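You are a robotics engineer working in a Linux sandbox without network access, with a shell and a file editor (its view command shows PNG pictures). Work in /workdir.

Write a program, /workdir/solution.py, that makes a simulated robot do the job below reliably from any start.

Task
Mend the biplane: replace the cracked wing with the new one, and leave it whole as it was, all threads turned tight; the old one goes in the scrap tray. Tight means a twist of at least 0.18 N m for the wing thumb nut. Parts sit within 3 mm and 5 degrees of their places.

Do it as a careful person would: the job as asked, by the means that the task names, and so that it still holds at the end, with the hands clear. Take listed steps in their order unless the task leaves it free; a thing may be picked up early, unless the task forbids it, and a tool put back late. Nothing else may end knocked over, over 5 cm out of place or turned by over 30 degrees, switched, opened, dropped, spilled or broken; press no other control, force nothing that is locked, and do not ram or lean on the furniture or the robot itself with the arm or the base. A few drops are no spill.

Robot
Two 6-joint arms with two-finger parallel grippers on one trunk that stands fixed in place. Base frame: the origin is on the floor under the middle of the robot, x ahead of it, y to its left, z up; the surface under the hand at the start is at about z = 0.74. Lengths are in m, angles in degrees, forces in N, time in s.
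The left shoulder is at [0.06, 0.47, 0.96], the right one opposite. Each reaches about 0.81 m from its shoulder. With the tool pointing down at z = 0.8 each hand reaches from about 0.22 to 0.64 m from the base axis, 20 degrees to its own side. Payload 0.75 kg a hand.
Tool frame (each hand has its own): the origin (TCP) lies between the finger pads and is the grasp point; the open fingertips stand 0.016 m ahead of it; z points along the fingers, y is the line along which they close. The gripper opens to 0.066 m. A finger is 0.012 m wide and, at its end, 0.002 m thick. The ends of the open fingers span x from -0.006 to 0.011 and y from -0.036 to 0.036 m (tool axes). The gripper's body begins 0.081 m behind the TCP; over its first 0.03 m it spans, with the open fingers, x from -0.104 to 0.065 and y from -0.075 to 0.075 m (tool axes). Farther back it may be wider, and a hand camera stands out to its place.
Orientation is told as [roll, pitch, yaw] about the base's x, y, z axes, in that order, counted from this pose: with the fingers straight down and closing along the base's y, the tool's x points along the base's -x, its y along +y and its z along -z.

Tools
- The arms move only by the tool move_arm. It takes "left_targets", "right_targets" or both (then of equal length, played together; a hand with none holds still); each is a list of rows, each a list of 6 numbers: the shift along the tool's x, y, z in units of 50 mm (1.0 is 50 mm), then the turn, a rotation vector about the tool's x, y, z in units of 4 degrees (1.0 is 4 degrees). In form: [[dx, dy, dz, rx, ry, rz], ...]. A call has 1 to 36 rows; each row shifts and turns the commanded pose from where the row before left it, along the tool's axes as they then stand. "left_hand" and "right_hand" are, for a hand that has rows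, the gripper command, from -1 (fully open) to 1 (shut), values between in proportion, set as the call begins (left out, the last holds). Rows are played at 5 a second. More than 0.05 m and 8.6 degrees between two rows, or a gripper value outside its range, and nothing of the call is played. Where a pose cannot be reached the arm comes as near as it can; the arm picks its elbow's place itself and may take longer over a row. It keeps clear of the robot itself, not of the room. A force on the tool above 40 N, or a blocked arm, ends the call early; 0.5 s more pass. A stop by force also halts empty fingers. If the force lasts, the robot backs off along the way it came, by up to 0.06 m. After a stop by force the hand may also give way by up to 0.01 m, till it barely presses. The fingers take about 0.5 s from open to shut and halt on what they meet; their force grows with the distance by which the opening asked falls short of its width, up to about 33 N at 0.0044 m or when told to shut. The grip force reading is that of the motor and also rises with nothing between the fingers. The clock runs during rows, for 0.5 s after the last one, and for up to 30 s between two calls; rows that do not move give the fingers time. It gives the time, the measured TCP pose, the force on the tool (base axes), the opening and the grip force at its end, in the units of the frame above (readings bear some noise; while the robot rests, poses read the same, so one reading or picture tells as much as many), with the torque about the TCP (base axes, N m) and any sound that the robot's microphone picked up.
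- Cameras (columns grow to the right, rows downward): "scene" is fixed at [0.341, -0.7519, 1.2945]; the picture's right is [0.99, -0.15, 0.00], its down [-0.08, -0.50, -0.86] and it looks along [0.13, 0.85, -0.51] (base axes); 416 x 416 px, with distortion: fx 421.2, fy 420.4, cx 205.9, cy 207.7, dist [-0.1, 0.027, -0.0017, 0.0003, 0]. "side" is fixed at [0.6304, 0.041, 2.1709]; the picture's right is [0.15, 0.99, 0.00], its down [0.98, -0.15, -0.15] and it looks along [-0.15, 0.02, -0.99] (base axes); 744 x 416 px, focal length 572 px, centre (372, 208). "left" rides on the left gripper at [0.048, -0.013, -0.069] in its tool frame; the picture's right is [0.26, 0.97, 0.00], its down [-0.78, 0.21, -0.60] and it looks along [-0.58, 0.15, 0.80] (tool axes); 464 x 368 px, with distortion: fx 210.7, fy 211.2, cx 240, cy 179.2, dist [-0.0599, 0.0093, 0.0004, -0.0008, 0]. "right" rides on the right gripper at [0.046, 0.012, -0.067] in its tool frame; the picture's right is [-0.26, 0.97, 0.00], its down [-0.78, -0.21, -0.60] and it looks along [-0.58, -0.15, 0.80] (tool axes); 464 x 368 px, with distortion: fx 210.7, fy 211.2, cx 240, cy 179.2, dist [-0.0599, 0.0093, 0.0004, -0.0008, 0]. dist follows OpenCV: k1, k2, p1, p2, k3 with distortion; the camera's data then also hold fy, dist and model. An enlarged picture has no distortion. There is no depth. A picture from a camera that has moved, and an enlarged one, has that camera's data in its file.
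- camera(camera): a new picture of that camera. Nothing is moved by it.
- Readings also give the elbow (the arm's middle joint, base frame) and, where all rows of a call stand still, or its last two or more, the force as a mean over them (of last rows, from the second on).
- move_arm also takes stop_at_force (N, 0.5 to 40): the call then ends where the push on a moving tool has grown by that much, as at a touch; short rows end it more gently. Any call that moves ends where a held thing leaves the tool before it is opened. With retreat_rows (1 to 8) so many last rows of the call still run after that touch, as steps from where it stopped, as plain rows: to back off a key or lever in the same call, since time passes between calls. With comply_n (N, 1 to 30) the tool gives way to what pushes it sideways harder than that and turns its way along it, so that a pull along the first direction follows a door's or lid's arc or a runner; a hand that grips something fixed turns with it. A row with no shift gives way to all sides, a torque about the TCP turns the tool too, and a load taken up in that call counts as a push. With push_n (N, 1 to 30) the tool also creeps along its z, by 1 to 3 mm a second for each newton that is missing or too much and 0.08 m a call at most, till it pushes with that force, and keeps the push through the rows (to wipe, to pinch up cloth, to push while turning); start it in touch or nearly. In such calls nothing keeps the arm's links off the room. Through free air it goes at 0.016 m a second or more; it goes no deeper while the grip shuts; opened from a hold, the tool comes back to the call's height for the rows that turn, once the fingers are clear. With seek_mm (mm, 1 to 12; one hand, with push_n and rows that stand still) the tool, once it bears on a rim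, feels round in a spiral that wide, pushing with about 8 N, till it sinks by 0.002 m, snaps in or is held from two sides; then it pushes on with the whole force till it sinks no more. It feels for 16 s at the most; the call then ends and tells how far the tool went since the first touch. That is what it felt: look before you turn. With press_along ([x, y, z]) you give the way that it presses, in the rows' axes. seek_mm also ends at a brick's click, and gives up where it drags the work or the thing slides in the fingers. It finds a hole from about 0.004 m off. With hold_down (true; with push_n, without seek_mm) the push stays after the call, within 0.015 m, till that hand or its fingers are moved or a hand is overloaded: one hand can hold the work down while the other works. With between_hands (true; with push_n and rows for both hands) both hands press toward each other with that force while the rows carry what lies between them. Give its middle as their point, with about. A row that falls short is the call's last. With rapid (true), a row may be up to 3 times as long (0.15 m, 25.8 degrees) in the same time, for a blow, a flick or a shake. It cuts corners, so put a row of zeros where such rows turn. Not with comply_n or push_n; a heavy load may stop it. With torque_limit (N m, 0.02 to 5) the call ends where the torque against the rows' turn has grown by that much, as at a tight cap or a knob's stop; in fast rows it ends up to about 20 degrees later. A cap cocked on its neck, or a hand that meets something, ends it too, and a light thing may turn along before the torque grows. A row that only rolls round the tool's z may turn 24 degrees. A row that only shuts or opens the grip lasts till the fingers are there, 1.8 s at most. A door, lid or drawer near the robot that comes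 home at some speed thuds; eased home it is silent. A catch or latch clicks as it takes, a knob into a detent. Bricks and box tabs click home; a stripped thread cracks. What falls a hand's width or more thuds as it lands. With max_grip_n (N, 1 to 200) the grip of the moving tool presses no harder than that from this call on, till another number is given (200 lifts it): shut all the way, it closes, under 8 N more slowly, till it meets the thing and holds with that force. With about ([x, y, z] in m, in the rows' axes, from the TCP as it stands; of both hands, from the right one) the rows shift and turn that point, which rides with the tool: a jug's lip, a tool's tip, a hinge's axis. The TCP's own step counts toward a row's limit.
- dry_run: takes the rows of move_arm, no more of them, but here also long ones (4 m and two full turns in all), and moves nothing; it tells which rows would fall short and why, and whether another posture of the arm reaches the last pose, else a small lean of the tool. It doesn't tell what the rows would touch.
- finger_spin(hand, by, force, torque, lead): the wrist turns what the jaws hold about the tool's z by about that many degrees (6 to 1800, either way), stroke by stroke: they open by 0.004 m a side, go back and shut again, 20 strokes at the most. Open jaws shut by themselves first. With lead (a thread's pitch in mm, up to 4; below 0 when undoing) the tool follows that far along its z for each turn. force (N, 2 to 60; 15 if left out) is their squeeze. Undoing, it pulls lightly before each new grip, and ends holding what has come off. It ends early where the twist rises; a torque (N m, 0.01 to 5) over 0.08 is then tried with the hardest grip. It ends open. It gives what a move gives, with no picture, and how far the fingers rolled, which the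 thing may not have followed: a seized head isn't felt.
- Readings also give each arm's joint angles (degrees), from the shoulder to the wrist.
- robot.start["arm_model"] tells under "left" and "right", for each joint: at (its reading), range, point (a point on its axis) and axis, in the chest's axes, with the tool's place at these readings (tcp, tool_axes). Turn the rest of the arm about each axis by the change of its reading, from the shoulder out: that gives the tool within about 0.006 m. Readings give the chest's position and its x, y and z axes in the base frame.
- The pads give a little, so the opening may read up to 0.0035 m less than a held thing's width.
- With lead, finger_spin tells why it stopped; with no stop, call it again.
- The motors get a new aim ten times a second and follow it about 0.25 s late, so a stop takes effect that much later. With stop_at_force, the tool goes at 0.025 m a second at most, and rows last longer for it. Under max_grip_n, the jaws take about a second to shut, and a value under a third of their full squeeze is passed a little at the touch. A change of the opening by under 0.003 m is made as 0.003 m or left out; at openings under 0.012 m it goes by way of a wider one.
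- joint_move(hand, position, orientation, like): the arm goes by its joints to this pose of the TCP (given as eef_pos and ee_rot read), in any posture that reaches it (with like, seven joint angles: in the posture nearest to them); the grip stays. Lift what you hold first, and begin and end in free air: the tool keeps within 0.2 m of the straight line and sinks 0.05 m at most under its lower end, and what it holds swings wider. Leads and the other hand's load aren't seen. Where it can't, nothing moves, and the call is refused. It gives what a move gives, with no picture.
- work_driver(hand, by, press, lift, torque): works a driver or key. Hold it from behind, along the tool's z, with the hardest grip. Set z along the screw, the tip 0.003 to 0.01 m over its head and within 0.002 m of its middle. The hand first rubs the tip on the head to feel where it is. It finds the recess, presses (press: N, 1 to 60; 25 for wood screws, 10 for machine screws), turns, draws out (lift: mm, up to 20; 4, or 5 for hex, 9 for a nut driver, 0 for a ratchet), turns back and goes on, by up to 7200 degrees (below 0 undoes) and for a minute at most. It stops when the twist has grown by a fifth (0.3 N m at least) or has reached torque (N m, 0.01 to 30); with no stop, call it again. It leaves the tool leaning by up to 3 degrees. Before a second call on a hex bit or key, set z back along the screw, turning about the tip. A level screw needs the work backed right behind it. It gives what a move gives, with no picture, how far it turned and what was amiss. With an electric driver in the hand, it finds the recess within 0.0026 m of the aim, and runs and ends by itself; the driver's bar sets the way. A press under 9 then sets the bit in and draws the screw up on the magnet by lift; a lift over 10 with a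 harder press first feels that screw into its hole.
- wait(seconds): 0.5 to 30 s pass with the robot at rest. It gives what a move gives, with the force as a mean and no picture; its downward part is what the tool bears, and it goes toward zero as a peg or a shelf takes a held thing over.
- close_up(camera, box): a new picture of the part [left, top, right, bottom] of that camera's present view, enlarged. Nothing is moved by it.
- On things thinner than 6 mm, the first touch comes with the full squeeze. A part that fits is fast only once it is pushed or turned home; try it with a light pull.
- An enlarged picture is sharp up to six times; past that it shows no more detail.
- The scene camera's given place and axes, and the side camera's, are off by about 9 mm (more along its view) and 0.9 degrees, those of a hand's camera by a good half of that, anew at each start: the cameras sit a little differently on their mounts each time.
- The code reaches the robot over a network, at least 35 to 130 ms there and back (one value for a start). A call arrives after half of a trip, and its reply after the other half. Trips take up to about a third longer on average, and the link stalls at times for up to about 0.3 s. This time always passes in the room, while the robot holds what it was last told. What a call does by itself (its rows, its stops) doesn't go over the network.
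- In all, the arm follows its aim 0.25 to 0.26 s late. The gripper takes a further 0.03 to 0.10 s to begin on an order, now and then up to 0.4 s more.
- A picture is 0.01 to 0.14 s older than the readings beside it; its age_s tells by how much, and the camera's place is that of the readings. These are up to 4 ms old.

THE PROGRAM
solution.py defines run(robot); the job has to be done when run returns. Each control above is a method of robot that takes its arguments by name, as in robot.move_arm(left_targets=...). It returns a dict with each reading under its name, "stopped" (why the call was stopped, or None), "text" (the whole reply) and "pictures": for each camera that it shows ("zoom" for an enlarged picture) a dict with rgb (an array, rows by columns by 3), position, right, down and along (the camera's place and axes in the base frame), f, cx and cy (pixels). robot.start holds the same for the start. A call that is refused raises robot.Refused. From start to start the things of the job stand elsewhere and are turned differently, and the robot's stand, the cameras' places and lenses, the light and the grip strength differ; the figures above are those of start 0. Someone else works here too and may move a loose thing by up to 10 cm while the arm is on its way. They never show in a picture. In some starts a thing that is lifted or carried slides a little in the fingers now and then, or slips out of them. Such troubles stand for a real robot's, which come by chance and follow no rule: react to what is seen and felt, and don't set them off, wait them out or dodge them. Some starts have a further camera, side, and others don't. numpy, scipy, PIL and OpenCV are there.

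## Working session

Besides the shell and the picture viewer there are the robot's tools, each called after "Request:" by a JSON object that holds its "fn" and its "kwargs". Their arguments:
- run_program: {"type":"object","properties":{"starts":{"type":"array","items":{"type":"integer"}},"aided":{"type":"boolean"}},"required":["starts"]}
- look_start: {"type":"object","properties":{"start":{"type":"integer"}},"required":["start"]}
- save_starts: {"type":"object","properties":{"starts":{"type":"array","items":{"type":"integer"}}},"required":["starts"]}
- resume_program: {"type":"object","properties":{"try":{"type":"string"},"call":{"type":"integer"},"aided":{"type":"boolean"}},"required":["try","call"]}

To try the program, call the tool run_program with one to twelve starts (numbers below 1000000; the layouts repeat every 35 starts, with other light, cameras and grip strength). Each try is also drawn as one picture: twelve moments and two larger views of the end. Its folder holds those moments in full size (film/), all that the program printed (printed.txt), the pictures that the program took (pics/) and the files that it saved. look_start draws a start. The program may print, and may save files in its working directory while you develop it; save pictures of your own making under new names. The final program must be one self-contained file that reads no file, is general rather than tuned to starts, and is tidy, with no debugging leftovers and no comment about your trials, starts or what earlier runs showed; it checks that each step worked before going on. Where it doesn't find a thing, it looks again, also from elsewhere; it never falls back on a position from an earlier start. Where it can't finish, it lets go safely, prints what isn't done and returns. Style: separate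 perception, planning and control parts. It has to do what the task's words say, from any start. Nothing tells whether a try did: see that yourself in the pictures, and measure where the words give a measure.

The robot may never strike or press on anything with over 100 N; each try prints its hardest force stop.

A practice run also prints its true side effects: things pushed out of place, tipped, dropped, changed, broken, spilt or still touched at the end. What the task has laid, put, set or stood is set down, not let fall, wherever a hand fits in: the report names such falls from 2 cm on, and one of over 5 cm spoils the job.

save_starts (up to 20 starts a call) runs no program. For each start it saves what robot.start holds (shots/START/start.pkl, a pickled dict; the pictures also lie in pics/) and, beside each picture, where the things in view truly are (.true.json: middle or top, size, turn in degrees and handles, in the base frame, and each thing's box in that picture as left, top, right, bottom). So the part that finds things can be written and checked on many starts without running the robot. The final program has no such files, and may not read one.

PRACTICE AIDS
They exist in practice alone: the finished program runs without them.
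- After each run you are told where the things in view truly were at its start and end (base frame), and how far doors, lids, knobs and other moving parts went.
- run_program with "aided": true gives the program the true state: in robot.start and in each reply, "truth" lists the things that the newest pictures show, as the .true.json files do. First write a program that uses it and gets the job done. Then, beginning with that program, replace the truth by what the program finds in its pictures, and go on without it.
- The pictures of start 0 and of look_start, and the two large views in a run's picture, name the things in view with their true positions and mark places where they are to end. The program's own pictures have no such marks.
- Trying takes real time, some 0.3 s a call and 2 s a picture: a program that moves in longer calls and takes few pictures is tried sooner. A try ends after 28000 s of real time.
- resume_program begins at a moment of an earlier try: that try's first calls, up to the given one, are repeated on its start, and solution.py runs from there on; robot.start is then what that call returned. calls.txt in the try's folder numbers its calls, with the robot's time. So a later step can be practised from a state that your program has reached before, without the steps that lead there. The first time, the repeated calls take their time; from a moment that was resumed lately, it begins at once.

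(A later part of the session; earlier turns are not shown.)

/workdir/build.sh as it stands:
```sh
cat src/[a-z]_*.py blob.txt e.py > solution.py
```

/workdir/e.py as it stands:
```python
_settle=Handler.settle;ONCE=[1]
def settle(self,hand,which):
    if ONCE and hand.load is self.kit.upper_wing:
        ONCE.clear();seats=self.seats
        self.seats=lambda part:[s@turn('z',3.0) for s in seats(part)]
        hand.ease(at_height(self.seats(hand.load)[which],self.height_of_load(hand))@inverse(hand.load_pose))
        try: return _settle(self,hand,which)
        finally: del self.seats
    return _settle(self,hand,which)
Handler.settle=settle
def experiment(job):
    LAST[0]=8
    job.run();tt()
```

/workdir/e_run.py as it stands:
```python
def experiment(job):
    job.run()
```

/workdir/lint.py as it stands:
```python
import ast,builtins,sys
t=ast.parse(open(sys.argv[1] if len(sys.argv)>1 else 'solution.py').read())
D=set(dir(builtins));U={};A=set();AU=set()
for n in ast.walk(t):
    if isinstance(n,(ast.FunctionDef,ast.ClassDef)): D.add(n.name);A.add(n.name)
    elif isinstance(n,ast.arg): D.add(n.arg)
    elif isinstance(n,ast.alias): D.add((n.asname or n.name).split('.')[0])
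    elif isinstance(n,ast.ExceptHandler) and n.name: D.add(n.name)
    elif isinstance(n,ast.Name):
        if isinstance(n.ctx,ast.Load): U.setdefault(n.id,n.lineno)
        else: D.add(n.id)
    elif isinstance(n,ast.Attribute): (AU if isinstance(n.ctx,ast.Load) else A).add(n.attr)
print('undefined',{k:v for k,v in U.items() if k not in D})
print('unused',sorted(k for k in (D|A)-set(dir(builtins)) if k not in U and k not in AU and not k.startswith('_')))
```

```bash
cd /workdir; awk '$1>=385' runs/047_start89/out.txt | grep -v " update " | cut -c1-170
```

```text
386 servo 3 0 [-0.2   0.08 -0.05] [-0.27 -0.41 -0.18]
387 load upper wing 182 0.93 [ 0.05 -0.   -0.05  0.08 -0.07 -0.  ]
387 lined up 1 [-0.12  0.39 -0.02] [ 0.37 -0.06 -0.18]
388 PROBE hover upper wing off [-1.2  1.2] z [0.821, 0.87] yaw 1.0 tilt 0 plane [0.399, 0.026, 0.799] -169.0 0
390 load upper wing 179 0.92 [-0.1  -0.    0.03 -0.01 -0.07  0.  ]
390 dip upper wing 4.1 off [ 0.25 -0.21] pivot 0.5 [-6.2, 8.6, -1.1]
391 move left [361.56  51.73 858.59] [-0.37  0.08  0.29 -0.13  0.01 -0.01] [5.1, -6.3, -2.8]
392 move left [361.56  51.73 843.65] [ 0.19  1.37 -7.01  0.22  0.22 -0.32] [-0.6, 0.4, 3.8]
393 load upper wing 176 0.89 [ 0.14 -0.02  0.98 -0.31  1.38  0.05]
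393 seat upper wing 6.1 [-0.6, 0.4, 3.8]
394 move left [361.67  51.76 840.85] [-0.05  1.48 -9.48  0.54  0.39 -0.36] [-4.5, 5.2, 4.0]
395 load upper wing 179 0.92 [ 0.19 -0.02  1.04 -0.34  1.49  0.06]
395 seat upper wing 6.1 [-4.5, 5.2, 4.0]
396 PROBE caught upper wing off [-0.4  0.1] z [0.801, 0.856] yaw 4.0 tilt 2 plane [0.399, 0.026, 0.799] -169.0 0
397 move left [361.49  53.23 853.78] [-0.63  1.28 -2.08 -0.07  0.34 -0.11] [2.7, -1.7, 0.2]
398 load upper wing 182 0.93 [ 0.04  0.01  0.03 -0.11  0.03  0.01]
402 servo 4 0 [0.18 0.02 0.06] [-0.37  0.15  0.65]
403 load upper wing 176 0.91 [ 0.    0.01 -0.   -0.07 -0.07 -0.02]
403 lined up 1 [ 0.19 -0.54  0.11] [-0.2   0.17  0.59]
404 PROBE hover upper wing off [-0.6 -0.9] z [0.805, 0.854] yaw 0.0 tilt 0 plane [0.399, 0.026, 0.799] -169.0 0
406 load upper wing 175 0.9 [-0.02  0.01 -0.01 -0.03 -0.05 -0.01]
406 dip upper wing 1.6 off [0.08 0.3 ] pivot 2.5 [1.2, -1.8, 3.3]
408 load upper wing 174 0.89 [ 0.02  0.   -0.01  0.02 -0.03  0.01]
408 dip upper wing 3.0 off [-0.04  0.51] pivot 2.4 [-1.2, 1.5, 1.8]
410 load upper wing 175 0.89 [-0.02  0.   -0.03  0.02 -0.06 -0.01]
410 dip upper wing 4.9 off [-0.18  0.83] pivot 2.4 [-4.2, 3.5, 1.4]
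411 move left [361.55  53.36 842.96] [-0.32  1.41 -1.56  0.21  0.13 -0.22] [1.7, -2.1, 0.9]
412 load upper wing 175 0.89 [ 0.03 -0.    0.17  0.06  0.27  0.  ]
412 seat upper wing -0.2 [1.7, -2.1, 0.9]
414 move left [361.66  52.06 885.33] [-1.86  1.13 -1.53 -0.03  0.18 -0.03] [5.8, -7.5, 0.1]
415 rise of upper wing 160 0.17281622953024822
416 PROBE released upper wing off [-0.4  0.1] z [0.798, 0.846] yaw 1.0 tilt 0 plane [0.399, 0.026, 0.799] -169.0 0
417 move left [363.53  50.95 930.  ] [-0.86  0.7   0.41  0.04  0.3   0.28] [6.5, -8.1, 1.5]
418 move left [ 364.4    50.25 1070.  ] [ 0.78 -1.34 -2.26  0.23  0.22  0.08] [-6.1, 8.9, -7.0]
419 move left [ 299.9  470.1 1070. ] [ 1.9   1.1  -1.4  -0.    0.56  0.22] [1.0, -0.8, 1.3]
419    truth [('biplane fuselage', [0.399, 0.026, 0.799], -169.0, 0), ('new wing', [0.393, 0.059, 0.801], -168.0, 0), ('red cabin block', [0.393, 0.06, 0.822], -169.0, 0)
```

```bash
cd /workdir; cp e_run.py e.py; : > blob.txt; sh build.sh; python3 lint.py
```

```text
undefined {}
unused ['persistent_id', 'persistent_load', 'sys', 'time', 'truth', 'tt']
```

Request:
{"fn": "run_program", "kwargs": {"starts": [98,99,100,101,102,103,104,105,106,107,108,109]}}

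```text
start 98: the program ran to its end; ended at 951 s after 596 calls; force stops 0; side effects: none; picture: runs/048_start98/film.png
truly, at the start (base frame, m): biplane fuselage middle [0.394, -0.006, 0.799], turned -151.0 degrees; new wing middle [0.307, 0.31, 0.757], turned -97.0 degrees; red cabin block middle [0.378, 0.024, 0.822], turned -151.0 degrees; upper wing middle [0.378, 0.024, 0.822], turned -151.0 degrees; wing thumb nut middle [0.378, 0.024, 0.852], turned -151.0 degrees; cracked wing middle [0.378, 0.024, 0.801], turned -151.0 degrees; scrap tray top [0.4, -0.3, 0.744], turned -90.0 degrees; scrap tray middle [0.4, -0.3, 0.751], turned -90.0 degrees
truly, at the end (base frame, m): biplane fuselage middle [0.392, 0.004, 0.799], turned -150.0 degrees; new wing middle [0.375, 0.034, 0.801], turned -150.0 degrees; red cabin block middle [0.375, 0.034, 0.822], turned 30.0 degrees; upper wing middle [0.375, 0.034, 0.822], turned -150.0 degrees; wing thumb nut middle [0.375, 0.034, 0.852], turned 32.0 degrees; cracked wing middle [0.397, -0.298, 0.747], turned 89.0 degrees; scrap tray top [0.395, -0.3, 0.744], turned -91.0 degrees; wing rest middle [0.305, 0.311, 0.747], turned -98.0 degrees; scrap tray middle [0.395, -0.3, 0.751], turned -91.0 degrees
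Setback: the cabin is not where it was last seen.
Setback: the upper wing may not sit on its seat.

start 99: the program ran to its end; ended at 713 s after 478 calls; force stops 0; side effects: none; picture: runs/048_start99/film.png
truly, at the start (base frame, m): biplane fuselage middle [0.462, 0.071, 0.799], turned -144.0 degrees; new wing middle [0.48, 0.346, 0.757], turned -94.0 degrees; red cabin block middle [0.442, 0.098, 0.822], turned -144.0 degrees; upper wing middle [0.442, 0.098, 0.822], turned -144.0 degrees; wing thumb nut middle [0.442, 0.098, 0.852], turned -144.0 degrees; cracked wing middle [0.442, 0.098, 0.801], turned -144.0 degrees; scrap tray top [0.55, -0.25, 0.744], turned -90.0 degrees; scrap tray middle [0.55, -0.25, 0.751], turned -90.0 degrees
truly, at the end (base frame, m): biplane fuselage middle [0.445, 0.08, 0.799], turned -149.0 degrees; new wing middle [0.428, 0.11, 0.801], turned -150.0 degrees; red cabin block middle [0.428, 0.109, 0.822], turned -150.0 degrees; upper wing middle [0.428, 0.11, 0.822], turned -150.0 degrees; wing thumb nut middle [0.428, 0.11, 0.852], turned 1.0 degrees; cracked wing middle [0.551, -0.248, 0.747], turned 90.0 degrees; scrap tray top [0.55, -0.25, 0.744], turned -90.0 degrees; wing rest middle [0.479, 0.347, 0.747], turned -95.0 degrees
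Setback: the cabin is not where it was last seen.

start 100: the program ran to its end; ended at 865 s after 444 calls; force stops 0; side effects: none; picture: runs/048_start100/film.png
truly, at the start (base frame, m): biplane fuselage middle [0.451, -0.084, 0.799], turned -166.0 degrees; new wing middle [0.563, 0.216, 0.757], turned -94.0 degrees; red cabin block middle [0.443, -0.051, 0.822], turned -166.0 degrees; upper wing middle [0.443, -0.051, 0.822], turned -166.0 degrees; wing thumb nut middle [0.443, -0.051, 0.852], turned -166.0 degrees; cracked wing middle [0.443, -0.051, 0.801], turned -166.0 degrees; scrap tray top [0.6, -0.35, 0.744], turned -90.0 degrees; wing rest middle [0.563, 0.216, 0.747], turned -94.0 degrees; scrap tray middle [0.6, -0.35, 0.751], turned -90.0 degrees
truly, at the end (base frame, m): biplane fuselage middle [0.394, 0.001, 0.799], turned -162.0 degrees; new wing middle [0.582, 0.239, 0.756], turned -122.0 degrees; red cabin block middle [0.415, 0.221, 0.758], turned -120.0 degrees; upper wing middle [0.535, 0.519, 0.764], turned -1.0 degrees; wing thumb nut middle [0.51, 0.406, 0.746], turned 88.0 degrees; cracked wing middle [0.605, -0.348, 0.747], turned 90.0 degrees; scrap tray top [0.6, -0.35, 0.744], turned -90.0 degrees
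Setback: the new wing slipped out of the fingers.
Setback: the left hand does not reach [0.6  0.25 0.79].
Setback: the new wing lies where the hands cannot get at it.
Setback: the new wing lies where the hands cannot get at it.
Setback: the new wing is nowhere to be seen.
Setback: the left hand does not reach [0.59 0.24 0.77].
Setback: the new wing is nowhere to be seen.
Not done: put on the new wing; put on the cabin; put on the upper wing; put on and tighten the thumb nut; put the plane back in its place.

start 101: the program ran to its end; ended at 648 s after 424 calls; force stops 0; side effects: none; picture: runs/048_start101/film.png
truly, at the start (base frame, m): biplane fuselage middle [0.376, 0.175, 0.799], turned -178.0 degrees; new wing middle [0.523, 0.346, 0.757], turned -101.0 degrees; red cabin block middle [0.375, 0.209, 0.822], turned -178.0 degrees; upper wing middle [0.375, 0.209, 0.822], turned -178.0 degrees; wing thumb nut middle [0.375, 0.209, 0.852], turned -178.0 degrees; cracked wing middle [0.375, 0.209, 0.801], turned -178.0 degrees; scrap tray top [0.5, -0.2, 0.744], turned -90.0 degrees; scrap tray middle [0.5, -0.2, 0.751], turned -90.0 degrees; wing rest middle [0.523, 0.346, 0.747], turned -101.0 degrees; leaflet middle [0.711, 0.161, 0.873], turned -84.0 degrees
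truly, at the end (base frame, m): biplane fuselage middle [0.371, 0.184, 0.799], turned -179.0 degrees; new wing middle [0.37, 0.217, 0.801], turned 1.0 degrees; red cabin block middle [0.37, 0.218, 0.822], turned 180.0 degrees; upper wing middle [0.37, 0.218, 0.822], turned -180.0 degrees; wing thumb nut middle [0.37, 0.218, 0.852], turned -86.0 degrees; cracked wing middle [0.501, -0.198, 0.747], turned -90.0 degrees; scrap tray top [0.5, -0.2, 0.744], turned -90.0 degrees; wing rest middle [0.521, 0.347, 0.747], turned -102.0 degrees
Setback: the cabin is not where it was last seen.

start 102: the program ran to its end; ended at 676 s after 448 calls; force stops 0; side effects: none; picture: runs/048_start102/film.png
truly, at the start (base frame, m): biplane fuselage middle [0.455, 0.036, 0.799], turned -178.0 degrees; new wing middle [0.434, 0.258, 0.757], turned -115.0 degrees; red cabin block middle [0.454, 0.069, 0.822], turned -178.0 degrees; upper wing middle [0.454, 0.069, 0.822], turned -178.0 degrees; wing thumb nut middle [0.454, 0.069, 0.852], turned -178.0 degrees; cracked wing middle [0.454, 0.069, 0.801], turned -178.0 degrees; scrap tray top [0.45, -0.3, 0.744], turned -90.0 degrees; scrap tray middle [0.45, -0.3, 0.751], turned -90.0 degrees; wing rest middle [0.434, 0.258, 0.747], turned -115.0 degrees; leaflet middle [0.707, -0.067, 0.873], turned -86.0 degrees
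truly, at the end (base frame, m): biplane fuselage middle [0.436, 0.055, 0.799], turned -180.0 degrees; new wing middle [0.436, 0.088, 0.801], turned 0.0 degrees; red cabin block middle [0.436, 0.089, 0.822], turned 180.0 degrees; upper wing middle [0.436, 0.088, 0.822], turned -180.0 degrees; wing thumb nut middle [0.436, 0.089, 0.852], turned 119.0 degrees; cracked wing middle [0.449, -0.298, 0.747], turned 90.0 degrees; scrap tray top [0.45, -0.3, 0.744], turned -90.0 degrees; scrap tray middle [0.45, -0.3, 0.751], turned -90.0 degrees; wing rest middle [0.435, 0.257, 0.747], turned -115.0 degrees

start 103: the program ran to its end; ended at 708 s after 462 calls; force stops 0; side effects: none; picture: runs/048_start103/film.png
truly, at the start (base frame, m): biplane fuselage middle [0.411, 0.02, 0.799], turned 179.0 degrees; new wing middle [0.567, 0.212, 0.757], turned -80.0 degrees; red cabin block middle [0.412, 0.054, 0.822], turned 179.0 degrees; upper wing middle [0.412, 0.054, 0.822], turned 179.0 degrees; wing thumb nut middle [0.412, 0.054, 0.852], turned 179.0 degrees; cracked wing middle [0.412, 0.054, 0.801], turned 179.0 degrees; scrap tray top [0.55, -0.3, 0.744], turned -90.0 degrees; wing rest middle [0.567, 0.212, 0.747], turned -80.0 degrees; scrap tray middle [0.55, -0.3, 0.751], turned -90.0 degrees
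truly, at the end (base frame, m): biplane fuselage middle [0.406, 0.027, 0.799], turned 178.0 degrees; new wing middle [0.407, 0.06, 0.801], turned -2.0 degrees; red cabin block middle [0.407, 0.06, 0.822], turned 178.0 degrees; upper wing middle [0.407, 0.06, 0.822], turned 178.0 degrees; wing thumb nut middle [0.407, 0.06, 0.852], turned -32.0 degrees; cracked wing middle [0.553, -0.3, 0.747], turned 90.0 degrees; scrap tray top [0.55, -0.3, 0.744], turned -90.0 degrees; scrap tray middle [0.55, -0.3, 0.751], turned -90.0 degrees
Setback: the thumb nut is not where it was last seen.

start 104: the program ran to its end; ended at 805 s after 544 calls; force stops 0; side effects: none; picture: runs/048_start104/film.png
truly, at the start (base frame, m): biplane fuselage middle [0.433, 0.004, 0.799], turned 137.0 degrees; new wing middle [0.412, 0.252, 0.757], turned -73.0 degrees; red cabin block middle [0.456, 0.029, 0.822], turned 137.0 degrees; upper wing middle [0.456, 0.029, 0.822], turned 137.0 degrees; wing thumb nut middle [0.456, 0.029, 0.852], turned 137.0 degrees; cracked wing middle [0.456, 0.029, 0.801], turned 137.0 degrees; scrap tray top [0.45, -0.3, 0.744], turned -90.0 degrees; wing rest middle [0.412, 0.252, 0.747], turned -73.0 degrees; scrap tray middle [0.45, -0.3, 0.751], turned -90.0 degrees; leaflet middle [0.722, 0.02, 0.873], turned -84.0 degrees
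truly, at the end (base frame, m): biplane fuselage middle [0.433, 0.003, 0.799], turned 137.0 degrees; new wing middle [0.456, 0.028, 0.801], turned 138.0 degrees; red cabin block middle [0.456, 0.028, 0.822], turned 137.0 degrees; upper wing middle [0.457, 0.028, 0.822], turned 138.0 degrees; wing thumb nut middle [0.456, 0.027, 0.852], turned 49.0 degrees; cracked wing middle [0.449, -0.298, 0.747], turned -90.0 degrees; scrap tray top [0.448, -0.3, 0.744], turned -90.0 degrees; scrap tray middle [0.448, -0.3, 0.751], turned -90.0 degrees; wing rest middle [0.413, 0.252, 0.747], turned -74.0 degrees
Setback: the upper wing has turned in the fingers.

start 105: the program ran to its end; ended at 672 s after 437 calls; force stops 0; side effects: none; picture: runs/048_start105/film.png
truly, at the start (base frame, m): biplane fuselage middle [0.451, 0.126, 0.799], turned 140.0 degrees; new wing middle [0.472, 0.361, 0.757], turned -72.0 degrees; red cabin block middle [0.473, 0.152, 0.822], turned 140.0 degrees; upper wing middle [0.473, 0.152, 0.822], turned 140.0 degrees; wing thumb nut middle [0.473, 0.152, 0.852], turned 140.0 degrees; cracked wing middle [0.473, 0.152, 0.801], turned 140.0 degrees; scrap tray top [0.55, -0.2, 0.744], turned -90.0 degrees; scrap tray middle [0.55, -0.2, 0.751], turned -90.0 degrees
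truly, at the end (base frame, m): biplane fuselage middle [0.445, 0.133, 0.799], turned 141.0 degrees; new wing middle [0.466, 0.16, 0.801], turned 140.0 degrees; red cabin block middle [0.466, 0.16, 0.822], turned 141.0 degrees; upper wing middle [0.466, 0.16, 0.822], turned 140.0 degrees; wing thumb nut middle [0.466, 0.159, 0.852], turned -96.0 degrees; cracked wing middle [0.561, -0.2, 0.747], turned -90.0 degrees; scrap tray top [0.55, -0.2, 0.744], turned -90.0 degrees; wing rest middle [0.471, 0.361, 0.747], turned -72.0 degrees

start 106: the program ran to its end; ended at 686 s after 470 calls; force stops 0; side effects: none; picture: runs/048_start106/film.png
truly, at the start (base frame, m): biplane fuselage middle [0.45, 0.014, 0.799], turned -114.0 degrees; new wing middle [0.412, 0.241, 0.757], turned -116.0 degrees; red cabin block middle [0.419, 0.027, 0.822], turned -114.0 degrees; upper wing middle [0.419, 0.027, 0.822], turned -114.0 degrees; wing thumb nut middle [0.419, 0.027, 0.852], turned -114.0 degrees; cracked wing middle [0.419, 0.027, 0.801], turned -114.0 degrees; scrap tray top [0.5, -0.3, 0.744], turned -90.0 degrees; scrap tray middle [0.5, -0.3, 0.751], turned -90.0 degrees; wing rest middle [0.412, 0.241, 0.747], turned -116.0 degrees
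truly, at the end (base frame, m): biplane fuselage middle [0.449, 0.014, 0.799], turned -114.0 degrees; new wing middle [0.418, 0.027, 0.801], turned -114.0 degrees; red cabin block middle [0.418, 0.027, 0.822], turned -115.0 degrees; upper wing middle [0.418, 0.027, 0.822], turned -115.0 degrees; wing thumb nut middle [0.418, 0.028, 0.852], turned -24.0 degrees; cracked wing middle [0.502, -0.299, 0.747], turned -90.0 degrees; scrap tray top [0.501, -0.3, 0.744], turned -90.0 degrees; wing rest middle [0.41, 0.241, 0.747], turned -115.0 degrees; scrap tray middle [0.501, -0.3, 0.751], turned -90.0 degrees

start 107: the program ran to its end; ended at 706 s after 500 calls; force stops 0; side effects: none; picture: runs/048_start107/film.png
truly, at the start (base frame, m): biplane fuselage middle [0.396, -0.002, 0.799], turned -131.0 degrees; new wing middle [0.482, 0.268, 0.757], turned -83.0 degrees; red cabin block middle [0.371, 0.02, 0.822], turned -131.0 degrees; upper wing middle [0.371, 0.02, 0.822], turned -131.0 degrees; wing thumb nut middle [0.371, 0.02, 0.852], turned -131.0 degrees; cracked wing middle [0.371, 0.02, 0.801], turned -131.0 degrees; scrap tray top [0.5, -0.35, 0.744], turned -90.0 degrees; wing rest middle [0.482, 0.268, 0.747], turned -83.0 degrees; scrap tray middle [0.5, -0.35, 0.751], turned -90.0 degrees; leaflet middle [0.748, -0.031, 0.873], turned -80.0 degrees
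truly, at the end (base frame, m): biplane fuselage middle [0.382, 0.005, 0.799], turned -139.0 degrees; new wing middle [0.36, 0.031, 0.801], turned 40.0 degrees; red cabin block middle [0.36, 0.031, 0.822], turned -140.0 degrees; upper wing middle [0.36, 0.031, 0.822], turned -140.0 degrees; wing thumb nut middle [0.359, 0.031, 0.852], turned -107.0 degrees; cracked wing middle [0.501, -0.349, 0.747], turned -89.0 degrees; scrap tray top [0.502, -0.35, 0.744], turned -90.0 degrees; scrap tray middle [0.502, -0.35, 0.751], turned -90.0 degrees; wing rest middle [0.482, 0.268, 0.747], turned -83.0 degrees
Setback: the new wing may not sit on its seat.

start 108: the program ran to its end; ended at 741 s after 500 calls; force stops 0; side effects: none; picture: runs/048_start108/film.png
truly, at the start (base frame, m): biplane fuselage middle [0.539, 0.145, 0.799], turned 128.0 degrees; new wing middle [0.588, 0.382, 0.757], turned -88.0 degrees; red cabin block middle [0.566, 0.166, 0.822], turned 128.0 degrees; upper wing middle [0.566, 0.166, 0.822], turned 128.0 degrees; wing thumb nut middle [0.566, 0.166, 0.852], turned 128.0 degrees; cracked wing middle [0.566, 0.166, 0.801], turned 128.0 degrees; scrap tray top [0.55, -0.2, 0.744], turned -90.0 degrees; wing rest middle [0.588, 0.382, 0.747], turned -88.0 degrees; scrap tray middle [0.55, -0.2, 0.751], turned -90.0 degrees
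truly, at the end (base frame, m): biplane fuselage middle [0.538, 0.151, 0.799], turned 128.0 degrees; new wing middle [0.564, 0.172, 0.801], turned -53.0 degrees; red cabin block middle [0.564, 0.171, 0.822], turned 127.0 degrees; upper wing middle [0.564, 0.171, 0.822], turned 127.0 degrees; wing thumb nut middle [0.564, 0.172, 0.852], turned 68.0 degrees; cracked wing middle [0.549, -0.198, 0.747], turned 90.0 degrees; scrap tray top [0.546, -0.2, 0.744], turned -91.0 degrees; wing rest middle [0.587, 0.381, 0.747], turned -87.0 degrees

start 109: the program ran to its end; ended at 622 s after 425 calls; force stops 0; side effects: none; picture: runs/048_start109/film.png
truly, at the start (base frame, m): biplane fuselage middle [0.385, 0.092, 0.799], turned -166.0 degrees; new wing middle [0.424, 0.362, 0.757], turned -79.0 degrees; red cabin block middle [0.377, 0.125, 0.822], turned -166.0 degrees; upper wing middle [0.377, 0.125, 0.822], turned -166.0 degrees; wing thumb nut middle [0.377, 0.125, 0.852], turned -166.0 degrees; cracked wing middle [0.377, 0.125, 0.801], turned -166.0 degrees; scrap tray top [0.5, -0.25, 0.744], turned -90.0 degrees; scrap tray middle [0.5, -0.25, 0.751], turned -90.0 degrees; leaflet middle [0.696, 0.006, 0.873], turned -96.0 degrees
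truly, at the end (base frame, m): biplane fuselage middle [0.38, 0.097, 0.799], turned -171.0 degrees; new wing middle [0.375, 0.13, 0.801], turned 8.0 degrees; red cabin block middle [0.374, 0.131, 0.822], turned -172.0 degrees; upper wing middle [0.375, 0.13, 0.822], turned -172.0 degrees; wing thumb nut middle [0.375, 0.13, 0.852], turned -50.0 degrees; cracked wing middle [0.501, -0.249, 0.747], turned -90.0 degrees; scrap tray top [0.498, -0.25, 0.744], turned -90.0 degrees; wing rest middle [0.423, 0.362, 0.747], turned -80.0 degrees; scrap tray middle [0.498, -0.25, 0.751], turned -90.0 degrees
```

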